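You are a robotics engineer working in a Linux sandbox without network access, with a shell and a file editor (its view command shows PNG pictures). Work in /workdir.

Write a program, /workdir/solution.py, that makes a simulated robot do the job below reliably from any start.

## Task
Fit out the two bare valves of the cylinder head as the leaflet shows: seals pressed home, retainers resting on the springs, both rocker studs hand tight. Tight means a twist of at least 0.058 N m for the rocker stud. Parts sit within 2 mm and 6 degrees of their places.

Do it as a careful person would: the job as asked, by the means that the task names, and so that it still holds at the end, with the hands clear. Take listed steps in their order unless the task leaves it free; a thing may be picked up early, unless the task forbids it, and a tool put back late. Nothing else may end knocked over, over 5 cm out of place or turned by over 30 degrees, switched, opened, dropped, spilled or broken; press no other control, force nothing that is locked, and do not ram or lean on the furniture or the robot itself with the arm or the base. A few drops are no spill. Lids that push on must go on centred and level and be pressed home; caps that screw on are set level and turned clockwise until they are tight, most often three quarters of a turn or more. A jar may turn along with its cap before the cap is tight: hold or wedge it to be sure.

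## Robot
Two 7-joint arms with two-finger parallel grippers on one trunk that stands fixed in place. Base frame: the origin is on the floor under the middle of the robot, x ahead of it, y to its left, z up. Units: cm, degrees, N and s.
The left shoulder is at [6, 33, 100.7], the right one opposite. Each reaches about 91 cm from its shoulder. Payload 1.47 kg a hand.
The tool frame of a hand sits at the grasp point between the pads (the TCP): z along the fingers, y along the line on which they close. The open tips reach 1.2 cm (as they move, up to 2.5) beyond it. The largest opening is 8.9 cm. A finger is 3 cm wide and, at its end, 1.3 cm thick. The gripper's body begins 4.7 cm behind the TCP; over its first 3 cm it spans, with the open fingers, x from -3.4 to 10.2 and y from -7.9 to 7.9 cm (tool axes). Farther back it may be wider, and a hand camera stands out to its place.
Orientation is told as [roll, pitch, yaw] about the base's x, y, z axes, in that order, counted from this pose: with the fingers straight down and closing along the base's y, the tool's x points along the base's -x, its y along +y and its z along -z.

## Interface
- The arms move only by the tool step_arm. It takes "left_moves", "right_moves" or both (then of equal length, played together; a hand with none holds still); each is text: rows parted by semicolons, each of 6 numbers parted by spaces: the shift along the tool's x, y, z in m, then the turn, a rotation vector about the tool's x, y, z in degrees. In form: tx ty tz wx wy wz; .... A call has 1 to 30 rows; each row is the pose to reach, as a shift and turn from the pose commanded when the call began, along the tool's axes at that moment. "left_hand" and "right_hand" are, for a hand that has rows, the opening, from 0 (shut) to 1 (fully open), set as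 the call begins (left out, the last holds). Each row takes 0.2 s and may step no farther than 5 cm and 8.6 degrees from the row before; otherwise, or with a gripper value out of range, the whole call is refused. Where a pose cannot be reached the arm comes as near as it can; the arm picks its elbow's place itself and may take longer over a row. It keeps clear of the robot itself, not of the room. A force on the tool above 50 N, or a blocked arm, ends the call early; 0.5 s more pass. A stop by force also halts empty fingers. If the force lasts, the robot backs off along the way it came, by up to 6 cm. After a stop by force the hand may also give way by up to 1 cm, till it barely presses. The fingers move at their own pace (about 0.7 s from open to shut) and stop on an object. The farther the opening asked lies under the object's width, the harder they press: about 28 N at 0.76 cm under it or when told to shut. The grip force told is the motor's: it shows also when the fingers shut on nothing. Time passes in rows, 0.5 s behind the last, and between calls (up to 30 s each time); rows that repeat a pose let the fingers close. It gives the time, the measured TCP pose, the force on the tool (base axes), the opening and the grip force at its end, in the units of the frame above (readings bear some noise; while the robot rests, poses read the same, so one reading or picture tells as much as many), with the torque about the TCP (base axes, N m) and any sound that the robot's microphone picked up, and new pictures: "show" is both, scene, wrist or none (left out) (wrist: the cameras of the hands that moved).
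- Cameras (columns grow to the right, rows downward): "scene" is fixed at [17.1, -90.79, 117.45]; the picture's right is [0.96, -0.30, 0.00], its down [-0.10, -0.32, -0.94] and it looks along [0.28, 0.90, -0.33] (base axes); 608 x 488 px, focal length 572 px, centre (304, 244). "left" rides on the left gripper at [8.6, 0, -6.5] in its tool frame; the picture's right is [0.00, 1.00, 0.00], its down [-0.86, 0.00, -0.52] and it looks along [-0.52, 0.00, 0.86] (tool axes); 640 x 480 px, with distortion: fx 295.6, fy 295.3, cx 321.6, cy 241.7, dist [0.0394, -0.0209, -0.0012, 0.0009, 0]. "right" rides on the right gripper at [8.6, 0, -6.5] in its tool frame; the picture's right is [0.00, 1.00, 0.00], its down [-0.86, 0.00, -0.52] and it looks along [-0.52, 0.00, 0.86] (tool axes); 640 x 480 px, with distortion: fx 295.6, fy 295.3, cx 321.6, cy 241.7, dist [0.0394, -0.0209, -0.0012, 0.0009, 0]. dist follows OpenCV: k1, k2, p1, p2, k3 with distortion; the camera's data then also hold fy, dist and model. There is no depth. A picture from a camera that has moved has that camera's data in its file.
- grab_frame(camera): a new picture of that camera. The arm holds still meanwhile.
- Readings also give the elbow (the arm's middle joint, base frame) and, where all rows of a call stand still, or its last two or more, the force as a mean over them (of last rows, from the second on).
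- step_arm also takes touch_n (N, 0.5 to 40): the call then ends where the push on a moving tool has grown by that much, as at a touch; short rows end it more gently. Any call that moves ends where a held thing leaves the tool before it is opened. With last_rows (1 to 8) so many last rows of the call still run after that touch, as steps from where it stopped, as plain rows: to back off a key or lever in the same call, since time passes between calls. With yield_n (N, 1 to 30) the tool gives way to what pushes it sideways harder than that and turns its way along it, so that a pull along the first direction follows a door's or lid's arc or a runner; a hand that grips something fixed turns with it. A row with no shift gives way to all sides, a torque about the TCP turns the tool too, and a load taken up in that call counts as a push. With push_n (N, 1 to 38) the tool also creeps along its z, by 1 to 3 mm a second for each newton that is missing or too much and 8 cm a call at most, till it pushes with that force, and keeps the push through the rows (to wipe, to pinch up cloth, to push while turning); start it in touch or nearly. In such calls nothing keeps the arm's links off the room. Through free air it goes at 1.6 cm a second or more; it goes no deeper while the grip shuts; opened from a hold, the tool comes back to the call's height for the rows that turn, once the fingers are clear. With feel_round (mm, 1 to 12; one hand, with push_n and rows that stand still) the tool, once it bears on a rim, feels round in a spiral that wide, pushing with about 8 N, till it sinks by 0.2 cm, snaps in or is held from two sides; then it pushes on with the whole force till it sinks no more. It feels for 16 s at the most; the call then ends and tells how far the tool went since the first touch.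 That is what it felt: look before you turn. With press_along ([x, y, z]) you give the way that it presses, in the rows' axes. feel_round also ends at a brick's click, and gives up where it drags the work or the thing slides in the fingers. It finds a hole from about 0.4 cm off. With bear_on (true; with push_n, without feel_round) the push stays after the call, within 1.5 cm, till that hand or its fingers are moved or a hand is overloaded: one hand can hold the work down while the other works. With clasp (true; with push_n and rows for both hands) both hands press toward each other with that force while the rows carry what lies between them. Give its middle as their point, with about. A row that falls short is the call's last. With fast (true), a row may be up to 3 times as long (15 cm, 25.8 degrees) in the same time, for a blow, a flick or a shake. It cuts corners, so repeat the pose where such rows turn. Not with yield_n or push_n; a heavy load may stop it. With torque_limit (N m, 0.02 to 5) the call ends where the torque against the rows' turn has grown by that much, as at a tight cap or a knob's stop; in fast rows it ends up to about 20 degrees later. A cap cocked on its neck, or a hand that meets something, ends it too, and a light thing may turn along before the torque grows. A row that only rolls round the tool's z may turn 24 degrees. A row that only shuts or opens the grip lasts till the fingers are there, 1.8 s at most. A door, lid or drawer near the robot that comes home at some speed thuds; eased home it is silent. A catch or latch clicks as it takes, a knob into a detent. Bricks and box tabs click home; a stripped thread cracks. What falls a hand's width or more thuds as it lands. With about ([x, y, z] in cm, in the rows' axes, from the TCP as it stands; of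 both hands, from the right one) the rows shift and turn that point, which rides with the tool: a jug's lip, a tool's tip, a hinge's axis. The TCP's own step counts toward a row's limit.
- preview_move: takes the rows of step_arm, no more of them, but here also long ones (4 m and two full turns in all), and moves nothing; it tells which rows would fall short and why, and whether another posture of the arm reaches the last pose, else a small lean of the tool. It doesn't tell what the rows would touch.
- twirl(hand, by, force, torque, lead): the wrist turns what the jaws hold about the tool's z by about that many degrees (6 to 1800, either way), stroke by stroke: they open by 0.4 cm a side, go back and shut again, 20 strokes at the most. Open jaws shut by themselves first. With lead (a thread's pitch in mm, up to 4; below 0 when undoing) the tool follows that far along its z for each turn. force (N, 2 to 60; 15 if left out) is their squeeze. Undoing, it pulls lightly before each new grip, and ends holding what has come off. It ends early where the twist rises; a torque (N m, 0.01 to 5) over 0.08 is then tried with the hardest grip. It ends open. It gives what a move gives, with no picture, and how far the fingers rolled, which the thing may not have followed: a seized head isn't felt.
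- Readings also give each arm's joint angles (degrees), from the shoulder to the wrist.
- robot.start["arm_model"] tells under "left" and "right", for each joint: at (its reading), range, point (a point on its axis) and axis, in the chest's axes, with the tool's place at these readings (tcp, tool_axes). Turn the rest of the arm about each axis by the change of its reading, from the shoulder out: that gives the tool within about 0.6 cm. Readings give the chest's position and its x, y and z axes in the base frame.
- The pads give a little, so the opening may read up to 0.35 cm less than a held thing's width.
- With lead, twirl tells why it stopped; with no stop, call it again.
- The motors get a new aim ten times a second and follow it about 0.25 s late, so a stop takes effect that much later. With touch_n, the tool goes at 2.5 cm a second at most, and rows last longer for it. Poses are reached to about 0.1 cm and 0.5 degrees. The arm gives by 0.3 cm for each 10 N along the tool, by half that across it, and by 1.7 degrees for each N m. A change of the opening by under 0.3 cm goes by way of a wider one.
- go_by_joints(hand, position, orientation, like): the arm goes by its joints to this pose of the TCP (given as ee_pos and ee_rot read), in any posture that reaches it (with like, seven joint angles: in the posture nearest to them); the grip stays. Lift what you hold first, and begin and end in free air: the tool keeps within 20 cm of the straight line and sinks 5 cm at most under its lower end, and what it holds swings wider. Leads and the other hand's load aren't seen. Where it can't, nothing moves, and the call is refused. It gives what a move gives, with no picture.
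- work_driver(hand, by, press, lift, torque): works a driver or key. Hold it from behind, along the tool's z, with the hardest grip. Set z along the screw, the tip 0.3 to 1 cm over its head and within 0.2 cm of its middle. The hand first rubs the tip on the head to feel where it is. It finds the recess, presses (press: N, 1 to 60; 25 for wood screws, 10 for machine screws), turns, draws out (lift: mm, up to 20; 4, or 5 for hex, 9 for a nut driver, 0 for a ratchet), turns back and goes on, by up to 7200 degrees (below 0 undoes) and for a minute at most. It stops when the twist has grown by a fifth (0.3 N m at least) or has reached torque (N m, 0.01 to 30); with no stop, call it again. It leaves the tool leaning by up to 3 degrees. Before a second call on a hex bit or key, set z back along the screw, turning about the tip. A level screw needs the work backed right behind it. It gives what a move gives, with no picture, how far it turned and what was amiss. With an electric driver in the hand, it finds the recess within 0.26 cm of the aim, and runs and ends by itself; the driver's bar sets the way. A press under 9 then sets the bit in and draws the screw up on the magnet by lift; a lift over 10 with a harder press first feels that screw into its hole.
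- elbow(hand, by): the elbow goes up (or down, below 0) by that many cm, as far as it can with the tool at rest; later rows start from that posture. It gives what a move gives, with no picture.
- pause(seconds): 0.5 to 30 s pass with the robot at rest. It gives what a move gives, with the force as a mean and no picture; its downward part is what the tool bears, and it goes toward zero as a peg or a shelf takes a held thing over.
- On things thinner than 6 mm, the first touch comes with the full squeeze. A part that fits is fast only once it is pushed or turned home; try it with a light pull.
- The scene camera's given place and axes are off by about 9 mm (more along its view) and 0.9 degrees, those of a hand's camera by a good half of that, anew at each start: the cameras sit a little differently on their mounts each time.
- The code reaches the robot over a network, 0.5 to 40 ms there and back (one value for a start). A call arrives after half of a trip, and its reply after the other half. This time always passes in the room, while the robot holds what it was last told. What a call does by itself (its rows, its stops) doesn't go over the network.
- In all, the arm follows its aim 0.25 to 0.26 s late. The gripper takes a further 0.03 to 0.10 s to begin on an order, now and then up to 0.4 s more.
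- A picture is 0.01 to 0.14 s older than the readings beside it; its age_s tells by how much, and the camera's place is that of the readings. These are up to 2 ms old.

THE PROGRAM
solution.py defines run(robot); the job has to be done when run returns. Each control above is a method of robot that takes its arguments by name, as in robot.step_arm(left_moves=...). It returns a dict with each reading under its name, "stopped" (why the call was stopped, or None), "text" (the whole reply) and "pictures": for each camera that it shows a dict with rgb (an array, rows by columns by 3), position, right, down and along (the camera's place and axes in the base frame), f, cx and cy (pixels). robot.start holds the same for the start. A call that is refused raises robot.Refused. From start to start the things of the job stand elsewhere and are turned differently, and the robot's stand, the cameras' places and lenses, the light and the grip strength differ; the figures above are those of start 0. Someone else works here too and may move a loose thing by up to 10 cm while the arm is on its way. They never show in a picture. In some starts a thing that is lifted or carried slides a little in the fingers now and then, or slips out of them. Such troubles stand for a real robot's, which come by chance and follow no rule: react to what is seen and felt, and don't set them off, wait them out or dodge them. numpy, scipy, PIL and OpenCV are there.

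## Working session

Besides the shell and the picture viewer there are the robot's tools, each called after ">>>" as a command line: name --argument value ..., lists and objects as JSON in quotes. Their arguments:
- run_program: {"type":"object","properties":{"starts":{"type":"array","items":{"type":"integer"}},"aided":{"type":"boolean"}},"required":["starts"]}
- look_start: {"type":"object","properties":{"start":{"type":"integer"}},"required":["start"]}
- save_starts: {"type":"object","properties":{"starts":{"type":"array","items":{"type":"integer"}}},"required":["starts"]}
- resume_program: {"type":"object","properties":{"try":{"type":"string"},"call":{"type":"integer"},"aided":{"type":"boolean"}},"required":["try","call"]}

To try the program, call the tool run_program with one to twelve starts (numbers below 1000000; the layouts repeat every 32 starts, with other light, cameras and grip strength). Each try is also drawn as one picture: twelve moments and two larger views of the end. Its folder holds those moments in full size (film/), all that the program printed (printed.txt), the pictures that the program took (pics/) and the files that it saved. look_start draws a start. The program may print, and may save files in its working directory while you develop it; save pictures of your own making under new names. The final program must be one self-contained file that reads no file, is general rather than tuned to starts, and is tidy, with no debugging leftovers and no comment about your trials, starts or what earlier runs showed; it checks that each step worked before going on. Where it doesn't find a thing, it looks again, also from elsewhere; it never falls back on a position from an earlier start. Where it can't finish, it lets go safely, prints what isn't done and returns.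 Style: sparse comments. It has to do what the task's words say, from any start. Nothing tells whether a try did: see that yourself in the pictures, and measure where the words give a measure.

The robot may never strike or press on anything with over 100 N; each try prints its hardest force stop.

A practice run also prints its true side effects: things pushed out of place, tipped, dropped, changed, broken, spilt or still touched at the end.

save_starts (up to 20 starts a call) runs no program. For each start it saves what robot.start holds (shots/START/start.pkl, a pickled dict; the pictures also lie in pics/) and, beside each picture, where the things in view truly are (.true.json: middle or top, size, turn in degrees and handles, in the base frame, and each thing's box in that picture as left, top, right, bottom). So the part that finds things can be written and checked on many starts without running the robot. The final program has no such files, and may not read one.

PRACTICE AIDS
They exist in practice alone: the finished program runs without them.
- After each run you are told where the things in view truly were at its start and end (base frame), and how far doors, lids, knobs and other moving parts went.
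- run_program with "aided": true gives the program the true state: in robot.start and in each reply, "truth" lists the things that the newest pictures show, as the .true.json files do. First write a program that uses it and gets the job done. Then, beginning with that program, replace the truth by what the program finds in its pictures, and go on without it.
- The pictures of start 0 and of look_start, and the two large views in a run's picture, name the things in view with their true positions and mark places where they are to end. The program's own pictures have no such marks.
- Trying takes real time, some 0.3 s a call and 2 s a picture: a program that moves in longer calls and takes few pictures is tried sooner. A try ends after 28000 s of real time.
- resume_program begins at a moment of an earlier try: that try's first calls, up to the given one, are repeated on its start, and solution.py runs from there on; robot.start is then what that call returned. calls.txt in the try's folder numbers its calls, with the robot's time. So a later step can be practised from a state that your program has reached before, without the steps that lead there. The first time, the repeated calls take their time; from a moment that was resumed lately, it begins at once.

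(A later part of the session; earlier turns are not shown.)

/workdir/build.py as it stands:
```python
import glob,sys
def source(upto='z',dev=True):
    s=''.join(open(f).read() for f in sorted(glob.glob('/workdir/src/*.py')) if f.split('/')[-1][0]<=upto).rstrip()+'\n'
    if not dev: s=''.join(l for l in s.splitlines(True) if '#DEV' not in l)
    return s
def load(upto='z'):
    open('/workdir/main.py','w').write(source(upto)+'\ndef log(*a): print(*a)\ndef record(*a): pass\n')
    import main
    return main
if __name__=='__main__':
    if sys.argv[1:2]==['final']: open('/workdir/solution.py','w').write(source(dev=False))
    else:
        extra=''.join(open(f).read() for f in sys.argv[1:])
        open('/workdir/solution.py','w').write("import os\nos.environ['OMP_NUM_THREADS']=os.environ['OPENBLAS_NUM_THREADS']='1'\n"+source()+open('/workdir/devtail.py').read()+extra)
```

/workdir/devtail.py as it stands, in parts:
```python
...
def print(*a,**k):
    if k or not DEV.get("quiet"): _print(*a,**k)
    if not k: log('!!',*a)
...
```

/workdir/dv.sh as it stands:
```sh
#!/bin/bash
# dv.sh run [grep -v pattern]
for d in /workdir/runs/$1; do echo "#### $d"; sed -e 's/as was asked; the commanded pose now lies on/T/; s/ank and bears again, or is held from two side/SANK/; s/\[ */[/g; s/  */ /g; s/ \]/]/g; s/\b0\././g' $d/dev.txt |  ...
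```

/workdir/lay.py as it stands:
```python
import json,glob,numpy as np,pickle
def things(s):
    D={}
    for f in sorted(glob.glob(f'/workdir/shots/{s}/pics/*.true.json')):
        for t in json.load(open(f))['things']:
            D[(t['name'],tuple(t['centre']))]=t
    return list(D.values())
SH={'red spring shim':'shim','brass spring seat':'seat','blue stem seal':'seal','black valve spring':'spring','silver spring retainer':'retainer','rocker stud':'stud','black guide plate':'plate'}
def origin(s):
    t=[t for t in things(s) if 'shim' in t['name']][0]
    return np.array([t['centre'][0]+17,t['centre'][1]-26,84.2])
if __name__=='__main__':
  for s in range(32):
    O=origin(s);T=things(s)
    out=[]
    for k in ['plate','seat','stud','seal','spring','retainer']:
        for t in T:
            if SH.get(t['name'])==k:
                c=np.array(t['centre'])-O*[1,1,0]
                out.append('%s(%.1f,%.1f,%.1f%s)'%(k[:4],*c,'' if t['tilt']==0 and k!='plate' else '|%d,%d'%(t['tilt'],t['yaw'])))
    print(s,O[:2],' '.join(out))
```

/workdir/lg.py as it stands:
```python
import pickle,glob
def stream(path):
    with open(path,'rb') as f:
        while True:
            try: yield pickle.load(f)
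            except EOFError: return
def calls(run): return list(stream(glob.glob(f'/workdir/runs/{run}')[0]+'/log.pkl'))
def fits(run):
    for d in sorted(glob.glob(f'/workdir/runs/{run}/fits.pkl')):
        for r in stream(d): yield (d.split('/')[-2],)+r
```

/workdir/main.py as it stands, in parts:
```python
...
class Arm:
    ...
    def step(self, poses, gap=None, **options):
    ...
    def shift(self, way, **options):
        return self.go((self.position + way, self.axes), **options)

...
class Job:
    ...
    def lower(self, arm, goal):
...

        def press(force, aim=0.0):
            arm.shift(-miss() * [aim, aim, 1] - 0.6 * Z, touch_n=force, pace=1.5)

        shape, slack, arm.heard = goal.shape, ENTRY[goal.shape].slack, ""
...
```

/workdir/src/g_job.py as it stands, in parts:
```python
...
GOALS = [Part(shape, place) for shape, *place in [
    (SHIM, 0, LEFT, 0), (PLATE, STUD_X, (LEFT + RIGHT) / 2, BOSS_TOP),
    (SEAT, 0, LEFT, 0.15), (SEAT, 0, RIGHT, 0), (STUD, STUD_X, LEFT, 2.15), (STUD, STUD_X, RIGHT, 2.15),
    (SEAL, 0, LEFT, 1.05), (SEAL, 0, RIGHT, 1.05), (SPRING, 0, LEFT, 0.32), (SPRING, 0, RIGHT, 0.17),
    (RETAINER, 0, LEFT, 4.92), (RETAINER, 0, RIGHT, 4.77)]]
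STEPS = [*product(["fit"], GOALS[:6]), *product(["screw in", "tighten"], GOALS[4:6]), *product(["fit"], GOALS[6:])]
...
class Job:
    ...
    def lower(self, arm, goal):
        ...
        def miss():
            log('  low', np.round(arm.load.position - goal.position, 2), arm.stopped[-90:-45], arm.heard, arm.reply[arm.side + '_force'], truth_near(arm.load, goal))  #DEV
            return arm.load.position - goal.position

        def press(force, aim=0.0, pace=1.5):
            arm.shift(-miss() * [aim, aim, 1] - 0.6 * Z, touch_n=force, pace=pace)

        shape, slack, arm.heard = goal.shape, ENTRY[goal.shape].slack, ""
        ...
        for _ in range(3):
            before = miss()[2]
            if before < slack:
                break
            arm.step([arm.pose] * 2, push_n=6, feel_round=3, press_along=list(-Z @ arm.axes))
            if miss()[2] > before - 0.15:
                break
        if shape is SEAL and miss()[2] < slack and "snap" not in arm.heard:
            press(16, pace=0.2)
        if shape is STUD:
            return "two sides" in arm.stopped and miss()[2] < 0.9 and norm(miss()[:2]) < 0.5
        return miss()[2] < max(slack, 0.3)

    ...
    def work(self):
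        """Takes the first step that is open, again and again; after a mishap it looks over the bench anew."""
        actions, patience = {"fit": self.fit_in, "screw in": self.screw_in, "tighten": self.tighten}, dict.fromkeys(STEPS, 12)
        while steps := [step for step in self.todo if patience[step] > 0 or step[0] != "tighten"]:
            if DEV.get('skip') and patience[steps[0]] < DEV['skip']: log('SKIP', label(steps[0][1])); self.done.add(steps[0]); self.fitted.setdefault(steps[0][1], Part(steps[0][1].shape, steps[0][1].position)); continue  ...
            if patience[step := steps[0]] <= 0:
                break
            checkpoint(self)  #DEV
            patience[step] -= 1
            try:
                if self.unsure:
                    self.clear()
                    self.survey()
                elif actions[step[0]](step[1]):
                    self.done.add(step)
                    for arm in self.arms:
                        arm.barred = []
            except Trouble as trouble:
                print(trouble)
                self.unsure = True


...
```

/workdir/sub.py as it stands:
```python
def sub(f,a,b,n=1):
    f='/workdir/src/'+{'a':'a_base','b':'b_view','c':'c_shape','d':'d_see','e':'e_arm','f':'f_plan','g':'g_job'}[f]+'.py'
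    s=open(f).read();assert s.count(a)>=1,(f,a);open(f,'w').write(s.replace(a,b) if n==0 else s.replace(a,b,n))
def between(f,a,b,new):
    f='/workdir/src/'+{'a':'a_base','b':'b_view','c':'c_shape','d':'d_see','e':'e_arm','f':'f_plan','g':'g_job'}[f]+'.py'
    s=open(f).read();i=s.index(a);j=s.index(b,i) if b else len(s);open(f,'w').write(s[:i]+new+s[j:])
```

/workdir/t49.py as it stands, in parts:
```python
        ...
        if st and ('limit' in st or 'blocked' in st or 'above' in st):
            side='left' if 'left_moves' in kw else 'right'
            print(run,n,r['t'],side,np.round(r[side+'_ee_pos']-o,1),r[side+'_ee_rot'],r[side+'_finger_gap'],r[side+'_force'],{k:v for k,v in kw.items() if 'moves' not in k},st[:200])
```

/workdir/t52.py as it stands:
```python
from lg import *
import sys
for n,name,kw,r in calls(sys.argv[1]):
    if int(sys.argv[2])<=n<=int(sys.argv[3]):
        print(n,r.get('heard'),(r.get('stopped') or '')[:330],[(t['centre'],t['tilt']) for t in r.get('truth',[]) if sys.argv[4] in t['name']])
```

```bash
cd /workdir; cat > ed.py <<'E'
from sub import *
sub('g','''        def press(force, aim=0.0, pace=1.5):
            arm.shift(-miss() * [aim, aim, 1] - 0.6 * Z, touch_n=force, pace=pace)
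''','''        def press(force, aim=0.0):
            arm.shift(-miss() * [aim, aim, 1] - 0.6 * Z, touch_n=force, pace=1.5)
''')
sub('g','press(16, pace=0.2)','arm.step([arm.pose] * 7, push_n=20, press_along=list(-Z @ arm.axes))')
sub('g','dict.fromkeys(STEPS, 12)','dict.fromkeys(STEPS, 18)')
E
python3 ed.py; cat > x9.py <<'E'
STEPS[:]=[("fit",GOALS[6]),("fit",GOALS[7])]
E
python3 build.py x9.py; for d in runs/033*; do echo -n "${d:14} "; grep -E " hex " $d/dev.txt | sed -E 's/.*hex off.*/|/; s/.* hex (-?[0-9.]+) .*\[([-0-9., ]*)\]$/\1(\2)/; s/0\.0?([0-9]+)\(/\1(/' | tr '\n' ' ' | sed 's/\.0)/)/g' | cut -c1-330; echo; done
```

```text
261 | 226(119) | 204(60) 

265 | -11(-134) -03(-134) 19(-134) 104(-135) 214(-138) | 154(110) 

270 | 229(-166) | 45(-94) 69(-97) 144(-101) 

271 | 304(-158) | -03(-101) 13(-100) 174(-102) 133(-106) 

280 | 179(20) | 213(45) 

282 | -22(-134) 17(-134) -17(-134) 89(-136) 230(-139) | 104(125) 98(125) -114(125) 05(125) -01(125) 193(123) 158(120) 

287 | 84(-82) 65(-82) 18(-82) -14(-82) 82(-82) 168(-84) | 201(-12) 

291 
300 | -09(-136) -61(-136) -95(-136) 106(-136) 99(-140) 270(-142) | 120(-69) 125(-74) 

311 | 200(-166) | 104(-151) 175(-155) 
```

>>> run_program --starts '[1079,1080]' --aided true

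```text
start 1079: the program ran to its end; ended at 251 s after 93 calls; force stops 0; side effects: none; picture: runs/035_start1079/film.png
truly, at the start (base frame, cm): brass spring seat middle [48.5, 27.2, 76.0], turned 90.0 degrees; black valve spring middle [39.3, 8.1, 75.5], turned 69.0 degrees; silver spring retainer middle [48.5, 1.1, 75.8], turned 90.0 degrees; brass spring seat middle [48.5, 22.6, 76.0], turned 90.0 degrees; black valve spring middle [42.6, -10.2, 75.5], turned -156.0 degrees; silver spring retainer middle [48.5, -3.5, 75.8], turned 90.0 degrees; red spring shim middle [48.5, 32.0, 75.7], turned 90.0 degrees; black guide plate middle [49.2, -16.7, 76.4], turned -80.0 degrees; blue stem seal middle [52.3, 7.8, 73.9], turned -89.0 degrees; rocker stud middle [41.5, 13.2, 73.8], turned 79.0 degrees; blue stem seal middle [38.6, 21.7, 73.7], turned 136.0 degrees; rocker stud middle [41.3, -20.6, 75.9], turned 12.0 degrees
truly, at the end (base frame, cm): brass spring seat middle [48.5, 27.2, 76.0], turned 90.0 degrees; black valve spring middle [39.3, 8.1, 75.5], turned 69.0 degrees; silver spring retainer middle [48.5, 1.1, 75.8], turned 90.0 degrees; brass spring seat middle [48.5, 22.6, 76.0], turned 90.0 degrees; black valve spring middle [42.6, -10.2, 75.5], turned -156.0 degrees; silver spring retainer middle [48.5, -3.5, 75.8], turned 90.0 degrees; red spring shim middle [48.5, 32.0, 75.7], turned 90.0 degrees; black guide plate middle [49.2, -16.7, 76.4], turned -80.0 degrees; blue stem seal middle [65.5, 9.2, 86.0], turned -5.0 degrees; rocker stud middle [41.5, 13.2, 73.8], turned 79.0 degrees; blue stem seal middle [65.5, 14.0, 86.0], turned 36.0 degrees; rocker stud middle [41.3, -20.6, 75.9], turned 12.0 degrees; black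 cover nut middle [60.8, -62.3, 82.7], turned -90.0 degrees; white mailer right outer wall middle [52.5, 68.5, 73.1], turned to -0.0 degrees (shut 90.0, open 0.0); black cover nut middle [64.3, -62.3, 82.7], turned -90.0 degrees; white mailer right inner wall middle [52.5, 61.6, 73.1], turned to -0.0 degrees (shut 90.0, open 0.0)
truly, parts that move: white mailer right front ear turns from 90 (shut) to 0 (open) degrees: -0 at the start, -0 to -0 on the way, -0 at the end; white mailer front wall turns from 90 (shut) to 0 (open) degrees: 0 at the start, 0 to 0 on the way, 0 at the end; white mailer right outer wall turns from 90 (shut) to 0 (open) degrees: -0 at the start, -0 to -0 on the way, -0 at the end; white mailer right wall top turns from 90 (shut) to 0 (open) degrees: -0 at the start, -0 to -0 on the way, -0 at the end; white mailer right inner wall turns from 90 (shut) to 0 (open) degrees: -0 at the start, -0 to -0 on the way, -0 at the end

start 1080: the program ran to its end; ended at 440 s after 135 calls; force stops 0; side effects: none; picture: runs/035_start1080/film.png
truly, at the start (base frame, cm): brass spring seat middle [43.5, 27.2, 76.0], turned 90.0 degrees; black valve spring middle [38.1, 16.2, 75.5], turned -119.0 degrees; silver spring retainer middle [43.5, 1.1, 75.8], turned 90.0 degrees; brass spring seat middle [43.5, 22.6, 76.0], turned 90.0 degrees; black valve spring middle [38.1, -10.3, 75.5], turned -51.0 degrees; silver spring retainer middle [43.9, -9.1, 75.1], turned 83.0 degrees; red spring shim middle [43.5, 32.0, 75.7], turned 90.0 degrees; black guide plate middle [44.5, -17.8, 76.4], turned -92.0 degrees; blue stem seal middle [38.4, 9.7, 73.7], turned -136.0 degrees; rocker stud middle [40.7, -24.1, 75.9], turned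 -101.0 degrees; blue stem seal middle [51.4, -2.6, 73.7], turned -118.0 degrees; rocker stud middle [47.3, 15.3, 75.9], turned -50.0 degrees
truly, at the end (base frame, cm): brass spring seat middle [43.5, 27.1, 76.0], turned 89.0 degrees; black valve spring middle [38.1, 16.2, 75.5], turned -119.0 degrees; silver spring retainer middle [43.5, 1.1, 75.8], turned 90.0 degrees; brass spring seat middle [43.5, 22.6, 76.0], turned 90.0 degrees; black valve spring middle [38.1, -10.3, 75.5], turned -51.0 degrees; silver spring retainer middle [43.9, -9.1, 75.1], turned 83.0 degrees; red spring shim middle [43.5, 32.0, 75.7], turned 90.0 degrees; black guide plate middle [44.5, -17.8, 76.4], turned -92.0 degrees; blue stem seal middle [60.5, 9.2, 86.0], turned 55.0 degrees; rocker stud middle [40.7, -24.1, 75.9], turned -101.0 degrees; rocker stud middle [47.3, 15.3, 75.9], turned -50.0 degrees; black cover nut middle [55.8, -62.3, 82.7], turned -90.0 degrees; white mailer right front ear middle [39.3, 69.8, 73.1], turned to -0.0 degrees (shut 90.0, open 0.0); gold pump cover middle [57.5, -57.9, 81.4], turned -90.0 degrees; white mailer right outer wall middle [47.5, 68.5, 73.1], turned to -0.0 degrees (shut 90.0, open 0.0); blue gear housing middle [57.5, -57.9, 79.2], turned -90.0 degrees
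truly, parts that move: white mailer right front ear turns from 90 (shut) to 0 (open) degrees: -0 at the start, -0 to -0 on the way, -0 at the end; white mailer right outer wall turns from 90 (shut) to 0 (open) degrees: -0 at the start, -0 to -0 on the way, -0 at the end; white mailer right wall top turns from 90 (shut) to 0 (open) degrees: -0 at the start, -0 to -0 on the way, -0 at the end; white mailer right inner wall turns from 90 (shut) to 0 (open) degrees: -0 at the start, -0 to -0 on the way, -0 at the end; white mailer right back ear turns from 90 (shut) to 0 (open) degrees: 0 at the start, 0 to 0 on the way, 0 at the end; white mailer front wall turns from 90 (shut) to 0 (open) degrees: 0 at the start, 0 to 0 on the way, 0 at the end
```

```bash
cd /workdir; ./dv.sh '035_*' 'pick|grip' | grep -E "####|low|placed|plan|!!|SLID" | cut -c1-140; python3 t52.py 035_start1080 128 135 seal | cut -c1-200; ./dv.sh '033_start282' | grep -E "hex|stroke|screwed" | tail -12; ./dv.sh '033_start300' | grep -E "hex|stroke|screwed" | head -12
```

```text
#### /workdir/runs/035_start1079
 24 81 plan == seal [-26.9 15.7 -10.4] left b0 e0.1/.0 c2.0(.6,.9,.5) t0 gap1.3 way2 
 39 102 low [.01 . 4.62] [.1, -.4, -.6] T [-.1 -.05 4.61] l1
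 41 104 low [-. -.07 3.25] T [.9, .7, 1.1] T [-.1 -.16 3.31] l1
 42 112 low [.1 .1 -.09] SANK snap [.1, -.1, .6] T [. .04 .01] l0
 44 114 placed seal h11 s1.09 d [-.02 .01 .02] at [-.01 7.98 1.07] l1.4 ERR [-.02 -.03 .01] l0
 44 114 plan == seal [-13.2 1.8 -10.3] left b105 e1.7/.2 c14.7(2.0,2.3,.3) t15 gap1.3 way2 REST [-16. 38. -10.]
 59 166 plan == seal [-15.9 38. -10.3] left b38 e-.1/-.7 c9.1(2.6,3.4,2.8) t52 gap1.3 way2 
 69 212 low [-.01 -.04 4.66] [.1, -.4, -.2] T [-.1 .08 4.71] l1
 72 217 low [.02 -.06 1.16] T [1.0, -.7, .5] T [-. .09 1.21] l1
 73 219 low [.08 -.1 .03] [-6.3, 4.2, 19.9] T [.01 -.02 .11] l1
 75 221 placed seal h4 s0.97 d [.01 . .13] at [.01 3.22 1.18] l0.4 ERR [.01 .02 .02] l0
 75 221 plan == seal [. 3.2 1.9] left b0 e0.1/.0 c1.6(.6,.5,.5) t0 gap1.3 way2 
 85 235 low [.02 .09 4.66] [-.6, -.1, -.4] T [-. .08 4.61] l2
 87 238 low [.08 .02 3.2] T [-.5, .1, -.5] T [.1 .08 3.21] l2
 88 243 low [-.02 -.02 -.05] SANK snap [-.4, -.8, 1.0] T [. -.02 .01] l0
 90 245 placed seal h7 s1.08 d [-. -. .03] at [.01 3.23 1.08] l1.6 ERR [-. .01 .02] l0
#### /workdir/runs/035_start1080
 22 87 plan == seal [-9. -8.6 -10.5] left b38 e1.1/.3 c12.9(5.4,4.5,1.2) t38 gap1.3 way5 REST [-16. 38. -10.]
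 32 114 SLID .80 [-.33 .05 -.16] 7
 53 162 plan == seal [-15.8 38. -10.5] left b0 e0.1/.0 c2.2(.6,.8,.5) t0 gap1.3 way2 
 64 212 low [-.02 .01 4.64] [.8, .3, -.7] T [-. .05 4.61] l0
 66 216 low [.03 .11 -.04] T snap [-.5, .1, -.4] T [-. .05 .01] l0
 68 218 placed seal h9 s1.06 d [. -.01 .03] at [-. 7.97 1.08] l1.7 ERR [. -.05 .02] l0
 68 218 plan == seal [-22.1 3.7 -10.5] left b122 e-.2/.6 c20.4(3.3,5.5,1.4) t58 gap0.7 way2 REST [-16. 38. -10.]
 76 265 SLID .68 [-.03 .27 -.16] 99
 96 310 plan == seal [-16.1 39.4 -10.5] left b142 e0.4/.2 c21.1(6.6,1.4,3.3) t37 gap1.3 way2 REST [-16. 38. -10.]
112 369 plan == seal [-16. 37.9 -10.3] right b38 e-.1/-.7 c8.8(2.6,3.7,1.9) t52 gap1.3 way2 
126 425 low [.03 -.01 4.66] [-.2, -.3, .0] T [-. -.01 4.61] l1
129 429 low [.03 .07 .01] T snap [-.4, .7, 1.1] T [-. -.01 .01] l0
131 431 placed seal h0 s0.96 d [.07 .07 .25] at [.07 3.28 1.3] l0.3 ERR [.07 .08 .24] l0
128 snap stopped in row 2 (right hand): the force on the tool changed by as much as was asked; the commanded pose now lies on the row's line, as far along as the tool got [([60.5, 9.2, 86.0], 0), ([60
129 None stopped in row 1 (right hand): the force on the tool changed by as much as was asked; the commanded pose now lies on the row's line, as far along as the tool got [([60.5, 9.2, 86.0], 0), ([60
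130 None  [([60.5, 9.2, 86.0], 0), ([60.5, 14.0, 86.0], 0)]
131 None  [([60.5, 9.2, 86.0], 0), ([60.5, 14.0, 86.0], 0)]
132 None  [([60.5, 9.2, 86.0], 0), ([60.5, 14.0, 86.0], 0)]
133 None  [([60.5, 9.2, 86.0], 0), ([60.5, 14.0, 86.0], 0)]
134 None  [([60.5, 9.2, 86.0], 0), ([60.5, 14.0, 86.0], 0)]
135 None  [([60.5, 9.2, 86.0], 0), ([60.5, 14.0, 86.0], 0)]
266 542 hex -.017 1.74 [-2.2, -1.6, 1.2] [-134.0]
267 543 hex .089 1.73 [.0, -.6, .8] [-136.0]
268 544 hex .230 1.76 [-2.6, -2.1, 1.1] [-139.0]
270 548 stroke [('right', np.float64(8.999999999999984), 212, 34)]
276 557 hex off [-.04 .03 -.44] True [-.6, -.6, .8]
279 560 hex .104 1.95 [1.2, .3, -.5] [125.0]
280 560 hex .098 1.95 [1.5, .8, .2] [125.0]
281 561 hex -.114 1.88 [1.3, 2.7, .0] [125.0]
282 562 hex .005 1.83 [-2.8, -.4, 2.0] [125.0]
283 563 hex -.001 1.78 [-4.0, .9, -.1] [125.0]
284 563 hex .193 1.71 [-4.3, -2.5, 4.1] [123.0]
285 564 hex .158 1.71 [-2.0, .8, .8] [120.0]
152 332 stroke [('left', np.float64(.0), 240, 165)]
224 475 screwed T [.02 .1 .03] l0
224 475 stroke [('left', np.float64(.0), 235, 165)]
296 618 screwed T [-.05 .01 .03] l0
296 618 stroke [('left', np.float64(8.999999999999984), 182, 34)]
301 628 hex off [-.1 -.02 -.39] True [-.2, .1, 1.1]
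304 630 hex -.009 1.92 [1.5, -.2, -.5] [-136.0]
305 631 hex -.061 1.84 [.8, -.7, .3] [-136.0]
306 632 hex -.095 1.81 [-1.5, .6, 2.6] [-136.0]
307 632 hex .106 1.75 [1.6, -2.3, .7] [-136.0]
308 633 hex .099 1.77 [.6, .5, -.5] [-140.0]
309 634 hex .270 1.77 [-1.9, .2, .6] [-142.0]
```

```bash
cd /workdir; cat > t53.py <<'E'
from lg import *
import sys,glob,re,numpy as np
from lay import origin
for d in sorted(glob.glob('runs/03[13]*')+glob.glob('runs/02[78]*')):
    run=d[5:];o=origin(int(run.split('start')[1])%32)
    L={n:(kw,r) for n,name,kw,r in calls(run)}
    lines=open(d+'/dev.txt').read().split('\n');out=[]
    for i,l in enumerate(lines):
        if 'hex off' in l and ' hex ' in lines[i+1] and 'off' not in lines[i+1]:
            n=int(l.split()[0]);j=i+1
            while ' hex ' in lines[j+1]: j+=1
            m=int(lines[j].split()[0]);side='left' if 'left_moves' in L[n][0] else 'right'
            y=L[n][1][side+'_ee_pos'][1]
            def yaw(k): 
                T=[t for t in L[k][1]['truth'] if 'stud' in t['name']]
                return min(T,key=lambda t:abs(t['centre'][1]-y))['yaw'] if T else np.nan
            out.append('%+d/%+d/%+d(%s)'%tuple([(yaw(k)-yaw(n)+180)%360-180 for k in (n+1,m,m+2)]+[lines[j].split()[3][1:]]))
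    snaps=[n for n,(kw,r) in L.items() if 'snap' in str(r.get('heard'))]
    print(run.replace('_start','_'),*out,'snaps',len(snaps))
E
NB=1 python3 t53.py
```

```text
027_122 +0/-4/-5(.223) +0/-13/-14(.276) snaps 2
027_129 +0/-2/-3(.181) +0/-5/-5(.143) snaps 2
027_138 +0/-2/-2(0.034) +0/-1/-1(.128) +0/-9/-9(0.008) +0/-2/-2(.142) snaps 2
027_152 +0/-4/-4(.173) +0/-6/-7(.197) snaps 2
028_131 +0/-4/-4(.167) +0/-2/-2(.150) snaps 2
028_133 +0/-2/-2(.186) +0/-4/-4(.165) snaps 2
028_137 +0/-4/-4(.163) +0/-4/-4(.166) snaps 2
028_140 +0/-4/-5(.211) +0/-6/-6(.218) snaps 2
028_143 +0/-4/-4(.182) +0/-3/-3(.127) snaps 2
028_146 +0/-3/-3(.173) +0/-2/-2(.166) snaps 2
028_151 +0/-4/-4(.209) +0/-5/-5(.169) snaps 1
028_158 +0/-2/-2(.187) +0/-4/-4(.202) snaps 2
031_224 snaps 0
031_236 snaps 0
031_239 +0/-4/-4(.190) +0/-4/-4(.189) snaps 2
031_241 +0/-6/-6(.203) +0/-7/-7(.062) snaps 2
031_248 +0/-3/-4(.192) +0/-4/-4(.190) snaps 1
031_250 +0/-4/-4(.232) +0/-10/-11(.139) snaps 1
031_251 +0/-5/-5(.299) +0/-5/-5(.192) snaps 2
031_255 +0/-2/-2(.161) +0/-4/-4(.244) snaps 2
033_261 +0/-4/-4(.226) +0/-2/-3(.204) snaps 2
033_265 +0/-4/-4(.214) +0/-4/-4(.154) snaps 2
033_270 +0/-4/-4(.229) +0/-7/-7(.144) snaps 2
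033_271 +0/-4/-4(.304) +0/-5/-6(.133) snaps 2
033_280 +0/-5/-5(.179) +0/-4/-4(.213) snaps 2
033_282 +0/-5/-5(.230) +0/-7/-7(.158) snaps 2
033_287 +0/-4/-4(.168) +0/-4/-4(.201) snaps 2
033_291 snaps 0
033_300 +0/-6/-6(.270) +0/-10/-10(.125) snaps 2
033_311 +0/-4/-4(.200) +0/-9/-10(.175) snaps 1
```

```bash
cd /workdir; for d in runs/02[6-9]* runs/03*; do ./dv.sh ${d:5} | grep " low " | awk -v r=${d:5} '/snap/&&!/SANK/&&prev!~/snap/&&prev~/SANK|\] T \[/{ split(prev,a," "); if (prev ~ /(-\.[0-9]*|[ ]\.[0-9]*|1\.[0-9]*)\] (T|SANK)/) {print r, prev; print r, $0}} {prev=$0}'; done | cut -c1-130 | head -20
```

```text
027_start122 342 640 low [-.11 .18 4.57] [.4, -.1, -.6] T [-. .15 4.71] l1
027_start122 345 644 low [-.06 .1 -.06] T snap [-1.0, .0, -.1] T [-. .05 .01] l0
027_start129 340 663 low [.07 -.08 4.66] [.0, .3, .7] T [-.01 -.06 4.61] l1
027_start129 342 667 low [-. -.01 -.03] T snap [.2, .0, .1] T [-. .04 .01] l0
027_start152 431 915 low [.08 -.06 4.67] [-.2, -.5, .0] T [-. -.01 4.61] l3
027_start152 434 920 low [.05 -.05 .02] T snap [.4, .9, .9] T [-. -.02 .01] l0
028_start137 327 609 low [.05 .01 4.67] [-.1, -.2, -.6] T [.1 .04 4.71] l1
028_start137 330 613 low [-.11 .11 -.16] T snap [-.1, -.7, -.5] T [. .05 .01] l0
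028_start140 532 1244 low [.03 .08 4.57] [-.1, .3, -.1] T [. .08 4.61] l1
028_start140 536 1250 low [.01 -.06 -.08] T snap [-1.1, -.5, .7] T [. -.02 .01] l0
028_start143 342 678 low [.05 .01 4.68] [-.1, 1.0, .0] T [. .05 4.61] l1
028_start143 345 682 low [. .02 -.04] T snap [.2, -1.3, .2] T [. .05 .01] l0
028_start143 402 868 low [.04 -.02 4.65] [.1, -.2, -.1] T [. -.02 4.71] l1
028_start143 404 872 low [.04 .01 -.07] T snap [3.2, 2.4, -1.1] T [-. -.01 .01] l0
028_start158 374 690 low [-.03 .05 4.75] [.2, -.4, .6] T [. .05 4.71] l0
028_start158 377 694 low [-.01 -.02 -.03] T snap [-.2, -.4, -1.3] T [. .05 .01] l0
030_start196 438 1322 low [.04 -.04 4.59] [.1, -.2, -.1] T [. -.02 4.61] l1
030_start196 441 1326 low [.02 .04 -.] T snap [1.0, .6, .4] T [. -.01 .01] l0
030_start210 538 1600 low [.01 .04 4.52] [-.9, -.3, -.7] T [. .04 4.51] l1
030_start210 541 1604 low [-. -.01 1.14] T snap [-.3, .2, -.3] T [. -.05 1.11] l1
```

```bash
cd /workdir; cat src/a_base.py; sed -n 75,176p src/b_view.py
```

```text
"""Fits the valve gear to the two bare valves of the cylinder head, as the leaflet shows.

All places are in the head's frame, in cm: the origin lies on the deck, on the line of the
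valves and at mid length; x points away from the robot, y to its left, z up.
"""
import re
from collections import namedtuple
from contextlib import suppress
from functools import cache, reduce
from itertools import product

import cv2
import numpy as np
from scipy.ndimage import map_coordinates
from scipy.spatial.transform import Rotation

X, Y, Z = np.eye(3)
DOWN = np.diag([-1.0, 1.0, -1.0])
SIDES = ("left", "right")

TABLE, RACK_TOP, RACK_X = -11.2, -9.6, -17.0
VALVES = {"left": 7.955, "right": 3.215}
FITTED = np.array([-19.12, -14.38, -7.955, -3.215, 14.38, 19.12])
STEM_TOP, GUIDE_TOP, STUD_X, BOSS_TOP = 5.2, 1.8, 4.6, 2.2
# Drilled holes that serve as landmarks: x, y, z, radius.
HOLES = np.array(
    [(-8.165, s * y, -3.5, 0.63) for y in (5.795, 16.49, 23.48) for s in (-1, 1)]
    + [(x, s * 10.985, 1.06, 0.29) for x in (-5.075, 8.92) for s in (-1, 1)]
    + [(-2.59, k * 11.165, 0, 0.63) for k in range(-2, 3)]
    + [(6.595, k * 11.17, 0, 0.62) for k in range(-1, 2)]
    + [(STUD_X, y, BOSS_TOP, 0.53) for y in VALVES.values()]
    + [(RACK_X, y, RACK_TOP, 0.53) for y in (-13.6, -17.2)])


class Trouble(Exception):
    """A step did not work out."""


class Lost(Trouble):
    """A part is not where it was thought to be."""


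class Short(Trouble):
    """An arm fell short of a pose."""


def norm(v):
    return np.linalg.norm(v, axis=-1)


def unit(v):
    return v / (norm(v)[..., None] + 1e-12)


def turn(vector):
    return cv2.Rodrigues(np.asarray(vector, float))[0]


def about(axis, degrees):
    return turn(axis * np.radians(degrees))


def angle(a, b):
    return np.degrees(np.arccos(np.clip(np.sum(a * b, -1), -1, 1)))


def wrap(degrees):
    return (degrees + 180) % 360 - 180


def frame_of(axis):
    """The least turn that takes the z axis to this one."""
    side = np.cross(Z, axis)
    return about(unit(side) if norm(side) > 1e-6 else X, angle(Z, axis))


def hand_axes(yaw, tilt):
    """Fingers down, camera toward the robot at yaw 0; a positive tilt raises the camera."""
    return about(Z, yaw) @ about(Y, tilt) @ DOWN


def tip_reach(gap):
    """How far the fingertips lie beyond the TCP at this opening."""
    return np.sqrt(5.5 ** 2 - (gap / 2 - 0.9) ** 2) - 3.0


    if len(view.spots) < 6:
        return best
    for height in np.arange(78.0, 91.0, 2.0):
        seen, holes = [], []
        for hole in HOLES:
            points = view.on_level(view.spots[:, :2], height + hole[2])
            fits = np.abs(np.log(view.spots[:, 2] / view.spot_size(points, hole[3]))) < 0.5
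            seen += list(points[fits, :2])
            holes += [hole[:2]] * fits.sum()
        for yaw in np.radians(np.arange(-21, 22, 1.5)) if seen else ():
            origins = np.array(seen) - np.array(holes) @ turn(Z * yaw)[:2, :2].T
            weights = np.exp(-norm(origins[:, None] - origins) ** 2 / 0.9)
            votes = weights.sum(1)
            k = votes.argmax()
            if votes[k] > best[0]:
                best = (votes[k], *(weights[k] @ origins / votes[k]), height, yaw)
    return best


class Calibration:
    """Kalman filter for the head's place and for how each camera sits on its hand."""

    JITTER = np.array([0.045] * 3 + [0.001] * 3)

    def __init__(self, head, views):
        self.state = np.r_[head, np.zeros(12)]
        self.spread = np.diag(np.square([1.5, 1.5, 2.5, 0.04] + ([0.5] * 3 + [0.01] * 3) * 2))
        self.mounts = {v.side: ((v.eye - v.reading[0]) @ v.reading[1], v.reading[1].T @ v.axes) for v in views}

    def to_head(self, position, axes=np.eye(3), state=None):
        state = self.state if state is None else state
        back = turn(-Z * state[3])
        return back @ (position - state[:3]), back @ axes

    def mount(self, side, state=None):
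        error = (self.state if state is None else state)[4 + 6 * SIDES.index(side):][:6]
        position, axes = self.mounts[side]
        return position + error[:3], axes @ turn(error[3:])

    def felt_height(self, height):
        gain = self.spread[2] / (self.spread[2, 2] + 0.04 ** 2)
        self.state, self.spread = self.state + gain * (height - self.state[2]), self.spread - np.outer(gain, self.spread[2])

    def pose(self, view, state):
        position, axes = self.to_head(*view.reading, state)
        position, axes = position + state[16:19], turn(state[19:]) @ axes
        offset, lens = self.mount(view.side, state)
        view.tool, view.eye, view.axes = (position, axes), position + axes @ offset, axes @ lens

    def place(self, view, learn=True):
        """Sets the view's pose by the holes that it shows, and tells how many they are."""
        def predict(state):
            self.pose(view, state)
            return view.project(HOLES[:, :3])

        prior = np.r_[self.state, np.zeros(6)]
        spread = np.diag(np.r_[np.zeros(16), self.JITTER ** 2])
        spread[:16, :16] = self.spread
        state, pairs = prior, []
        for _ in range(4 if len(view.spots) else 0):
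            slopes = np.stack([predict(state + d) - predict(state - d) for d in np.eye(22) * 1e-4], -1) / 2e-4
            misses = view.spots[:, :2] - predict(state)[:, None] - (slopes @ (prior - state))[:, None]
            sizes = view.spots[:, 2] / view.spot_size(HOLES[:, :3], HOLES[:, 3])[:, None]
            pairs, change, after = self.associate(misses, np.abs(np.log(sizes)) < 0.4, slopes, spread)
            state = prior + change
        if len(pairs) < (3 if np.trace(self.spread) > 0.5 else 2):
            state = prior
        elif learn and len(pairs) > 3:
            self.state, self.spread = state[:16], after[:16, :16]
        self.pose(view, state)
        return len(pairs)

    @staticmethod
    def associate(misses, allowed, slopes, spread):
        """The largest set of hole and spot pairs that agree, grown from each likely first pair."""
        def distances(change, spread):
            inverse = np.linalg.inv(slopes @ spread @ slopes.transpose(0, 2, 1) + 0.06 * np.eye(2))
            rest = misses - (slopes @ change)[:, None]
            return np.where(allowed, np.einsum("hsi,hij,hsj->hs", rest, inverse, rest), np.inf), rest, inverse

        best = ([], np.zeros(22), spread)
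        first = distances(best[1], spread)[0]
        for seed in np.argsort(first, axis=None)[:12]:
            pairs, change, now = [], np.zeros(22), spread
            hole, spot = np.unravel_index(seed, first.shape)
            if (hole, spot) in best[0]:
                continue
            while True:
                far, rest, inverse = distances(change, now)
                if pairs:
                    far[[h for h, _ in pairs]] = np.inf
                    hole, spot = np.unravel_index(far.argmin(), far.shape)
                if far[hole, spot] > 14:
                    break
                gain = now @ slopes[hole].T @ inverse[hole]
                change, now = change + gain @ rest[hole, spot], now - gain @ slopes[hole] @ now
                pairs.append((hole, spot))
            if len(pairs) > len(best[0]):
                best = (pairs, change, (now + now.T) / 2)
        return best
```

```bash
cd /workdir; ./dv.sh 030_start210 | grep -i "seal\|^54[0-9] " | cut -c1-150 | tail -22
```

```text
608 1829 survey [2, 3, 12, 14, 3, 5, 2, 2, 10, 14, 2, 3] [70.48 -3.97 84.16] seal0.47 seat1.28 ring1.02 ring1.00 iner0.47 iner0.46
608 1829 plan == seal [-9.3 16.9 -10.] right b-90 e0.2/.0 c16.9(3.8,3.0,.1) t26 gap1.3 way5 REST [-24. 20. -10.]
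612 1871 pick seal h2 s0.56 d [.32 -.02 .] at [-9.65 16.74 -10.35] l65.5 ERR [-8.98 8.85 -11.84] l0
617 1881 !! the fingers missed the seal
617 1881 SKIP right seal
635 1923 placed seal h3 s0.93 d [-.02 -.01 1.12] at [-.01 7.95 2.17] l1.4 ERR [-.02 -.06 .01] l0
635 1923 placed seal h3 s0.19 d [-.02 .02 -.15] at [-.02 3.23 .9] l0.1 ERR [-.02 -4.77 -.16] l0
635 1923 REOPEN right seal
635 1923 survey [3, 3, 13, 10, 2, 3, 1, 2, 10, 9, 1, 1] [70.48 -3.97 84.16] seal0.56 ring1.05 ring1.02 iner0.54 iner0.46
635 1923 SKIP right seal
688 2046 placed seal h5 s0.21 d [.01 -.01 -.08] at [.02 3.21 .97] l0.9 ERR [.01 -4.79 -.09] l0
688 2046 REOPEN right seal
688 2046 placed seal h5 s0.21 d [.01 -.01 -.08] at [.02 3.21 .97] l0.9 ERR [.01 -4.79 -.09] l0
688 2046 SKIP right seal
704 2115 placed seal h2 s0.22 d [-.01 -.01 -.12] at [-. 3.2 .93] l0.4 ERR [-.01 -4.79 -.13] l0
704 2115 REOPEN right seal
704 2115 placed seal h2 s0.22 d [-.01 -.01 -.12] at [-. 3.2 .93] l0.4 ERR [-.01 -4.79 -.13] l0
704 2115 SKIP right seal
720 2180 placed seal h5 s0.22 d [-.02 -. -.14] at [-.02 3.21 .91] l0.4 ERR [-.02 -4.79 -.15] l0
720 2180 REOPEN right seal
720 2180 survey [5, 3, 14, 12, 3, 2, 3, 2, 14, 11, 2, 2] [70.48 -3.97 84.17] seal0.50 iner0.48 iner0.46 ring0.71
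720 2180 SKIP right seal
```

```bash
cd /workdir; sed -n 1,105p src/d_see.py
```

```text
# ---------------------------------------------------------------- finding parts

EDGE, COLOURED, PLAIN = range(3)


def ramp(value, low, high):
    return np.clip((value - low) / (high - low), 0, 1)


def sample(image, pixels):
    flat = pixels.astype(np.float32).reshape(-1, pixels.shape[-2], 2)
    return cv2.remap(image, flat, None, cv2.INTER_LINEAR).reshape(pixels.shape[:-1] + image.shape[2:])


class Sight:
    """What a view shows of edges and of the parts' colours."""

    BLURS = (0, 1.2, 2.5)
    WOOD = np.array([(x, y, TABLE) for x in (-26, -24, -22, -11.5) for y in range(-36, 37, 3)], float)
    RACK = np.array([(x, y, RACK_TOP) for x in (-19.2, -14.8) for y in range(-19, 29, 2)], float)
    DECK = np.array([(x, y, 0) for x in (-3.6, 2.5, 7.8) for y in range(-21, 22, 3)], float)

    def __init__(self, view):
        self.view = view
        self.free = np.ones(view.rgb.shape[:2], np.float32)
        for side in (-1, 1):
            corners = [(x, side * (view.gap / 2 + out), tip_reach(view.gap) - height)
                       for x in (-1.6, 1.6) for out, height in ((0, -0.1), (0.6, -0.1), (0, 8), (4, 8))]
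            cv2.fillConvexPoly(self.free, cv2.convexHull(np.int32(view.project(view.tool[0] + corners @ view.tool[1].T))), 0)
        self.free[:2] = self.free[-55:] = self.free[:, [0, 1, -2, -1]] = 0
        red, green, blue = cv2.split(np.log(cv2.GaussianBlur(view.rgb.astype(np.float32), (0, 0), 0.7) + 12))
        light, warmth, redness = (red + green + blue) / 3, red - blue, red - green

        slopes = [cv2.Scharr(c, -1, 1, 0) / 32 + 1j * cv2.Scharr(c, -1, 0, 1) / 32
                  for c in (light, cv2.GaussianBlur(warmth, (0, 0), 0.5) * 1.3)]
        strength = np.sqrt(sum(np.abs(s) ** 2 for s in slopes)) + 1e-6
        field = sum(s * s for s in slopes) / strength / (cv2.dilate(strength, np.ones((5, 5))) + 0.025)
        self.edges = self.levels(np.dstack([field.real, field.imag]).astype(np.float32), 0.35)

        wood, rack, deck = (view.project(p[self.shows(p + 0.1 * Z)]) for p in (self.WOOD, self.RACK, self.DECK))
        casts = [sample(warmth, p) - own for p, own in ((wood, 0.24), (rack, 0), (deck, -0.05)) if len(p)]
        warmth = cv2.GaussianBlur(warmth, (0, 0), 0.6) - (np.median(np.concatenate(casts)) if casts else 0)
        shade = (np.median(sample(light, rack)) if len(rack) > 7 else np.percentile(light, 90)) - light
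        blue, red = ramp(-warmth, 0.25, 0.55), ramp(redness, 0.3, 0.5)
        pale = ramp(-warmth, -0.17, -0.07) * (1 - blue)
        steel = pale * ramp(shade, 0.05, 0.3)
        self.colours = {name: self.levels(np.uint8(255 * image)) for name, image in dict(
            blue=blue, red=red, brass=ramp(warmth, 0.33, 0.52) * (1 - red), pale=pale, steel=steel,
            black=(steel + ramp(shade, 0.8, 1.3) * (1 - blue)) / 2).items()}

    def levels(self, image, gain=0.0):
        return [cv2.addWeighted(cv2.GaussianBlur(image, (0, 0), blur), 1 + gain * blur, image, 0, 0) if blur else image
                for blur in self.BLURS]

    def shows(self, points, parts=()):
        """Which points lie in the picture, hidden neither by a finger nor by the room or the parts."""
        view = self.view
        pixels = view.project(points)
        shown = sample(self.free, pixels) > 0.5
        in_tool = (points - view.tool[0]) @ view.tool[1]
        shown |= (np.abs(in_tool[:, 1]) < view.gap / 2 + 0.1) & (np.abs(pixels - view.centre) < view.centre - [4, 58]).all(1)
        shown &= (points - view.eye) @ view.axes[:, 2] > 3
        steps = np.array([0.4, 0.8, 1.2, 1.7, 2.3, 3, 3.7, 4.5, 5.5, 6.5, 7.5, 9, 11, 14])[:, None, None]
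        way = view.eye - points[shown]
        shown[shown] = (clearance(points[shown] + np.minimum(steps, 0.7 * norm(way)[:, None]) * unit(way), parts) > 0).all(0)
        return shown

    def model(self, part, others):
        """The part's visible edges and colour probes, with their pixels and how these follow its pose."""
        view, shape = self.view, part.shape
        eye = part.local(view.eye)

        def clear(points, steps):
            return (shape.distance(points + steps[:, None, None] * unit(eye - points)) > -0.012).all(0)

        ahead = np.r_[np.arange(0.06, 1, 0.1), np.arange(1.1, 4.6, 0.22)]
        edges, steps = shape.edges(eye)
        points = np.concatenate([edges, shape.faces, shape.around])
        kinds = np.r_[np.full(len(edges), EDGE), np.where(shape.plain, PLAIN, COLOURED), np.full(len(shape.around), PLAIN)]
        keep = clear(points, ahead)
        keep[-len(shape.around):] &= clear(shape.around, -ahead)
        whole = np.bincount(kinds[keep], minlength=3) + 1e-6
        keep[keep] = self.shows(part.place(points[keep]), others)
        share = keep[kinds == EDGE].sum() / whole[EDGE]
        if share < 0.25:
            return None
        world, kinds = part.place(points[keep]), kinds[keep]
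        pixels = view.project(world)
        moves = [*np.eye(3), *[np.cross(axis, world - part.middle) for axis in np.eye(3)]]
        slopes = np.stack([view.project(world + 0.01 * move) - pixels for move in moves]) / 0.01
        along = (view.project(part.place((edges + 0.01 * steps)[keep[:len(edges)]])) - pixels[kinds == EDGE]) @ [100, 100j]
        normals = -along ** 2 / (np.abs(along) + 1e-9)
        tones = np.where(kinds == PLAIN, -1 / whole[PLAIN], 1 / whole[COLOURED])[kinds != EDGE]
        length = np.abs(along).sum()
        return pixels, slopes, np.c_[normals.real, normals.imag], tones * length / share, length

    def rate(self, shape, model, changes, level):
        """Sums of the edges' and of the colour's support for each change of the pose."""
        pixels, slopes, normals, tones, _ = model
        pixels = pixels + np.tensordot(changes, slopes, 1)
        edges = (sample(self.edges[level], pixels[:, :len(normals)]) * normals).sum((1, 2))
        colour = sample(self.colours[shape.colour][level], pixels[:, len(normals):]) @ tones / 255 if len(tones) else 0 * edges
        return np.array([edges, colour])
```

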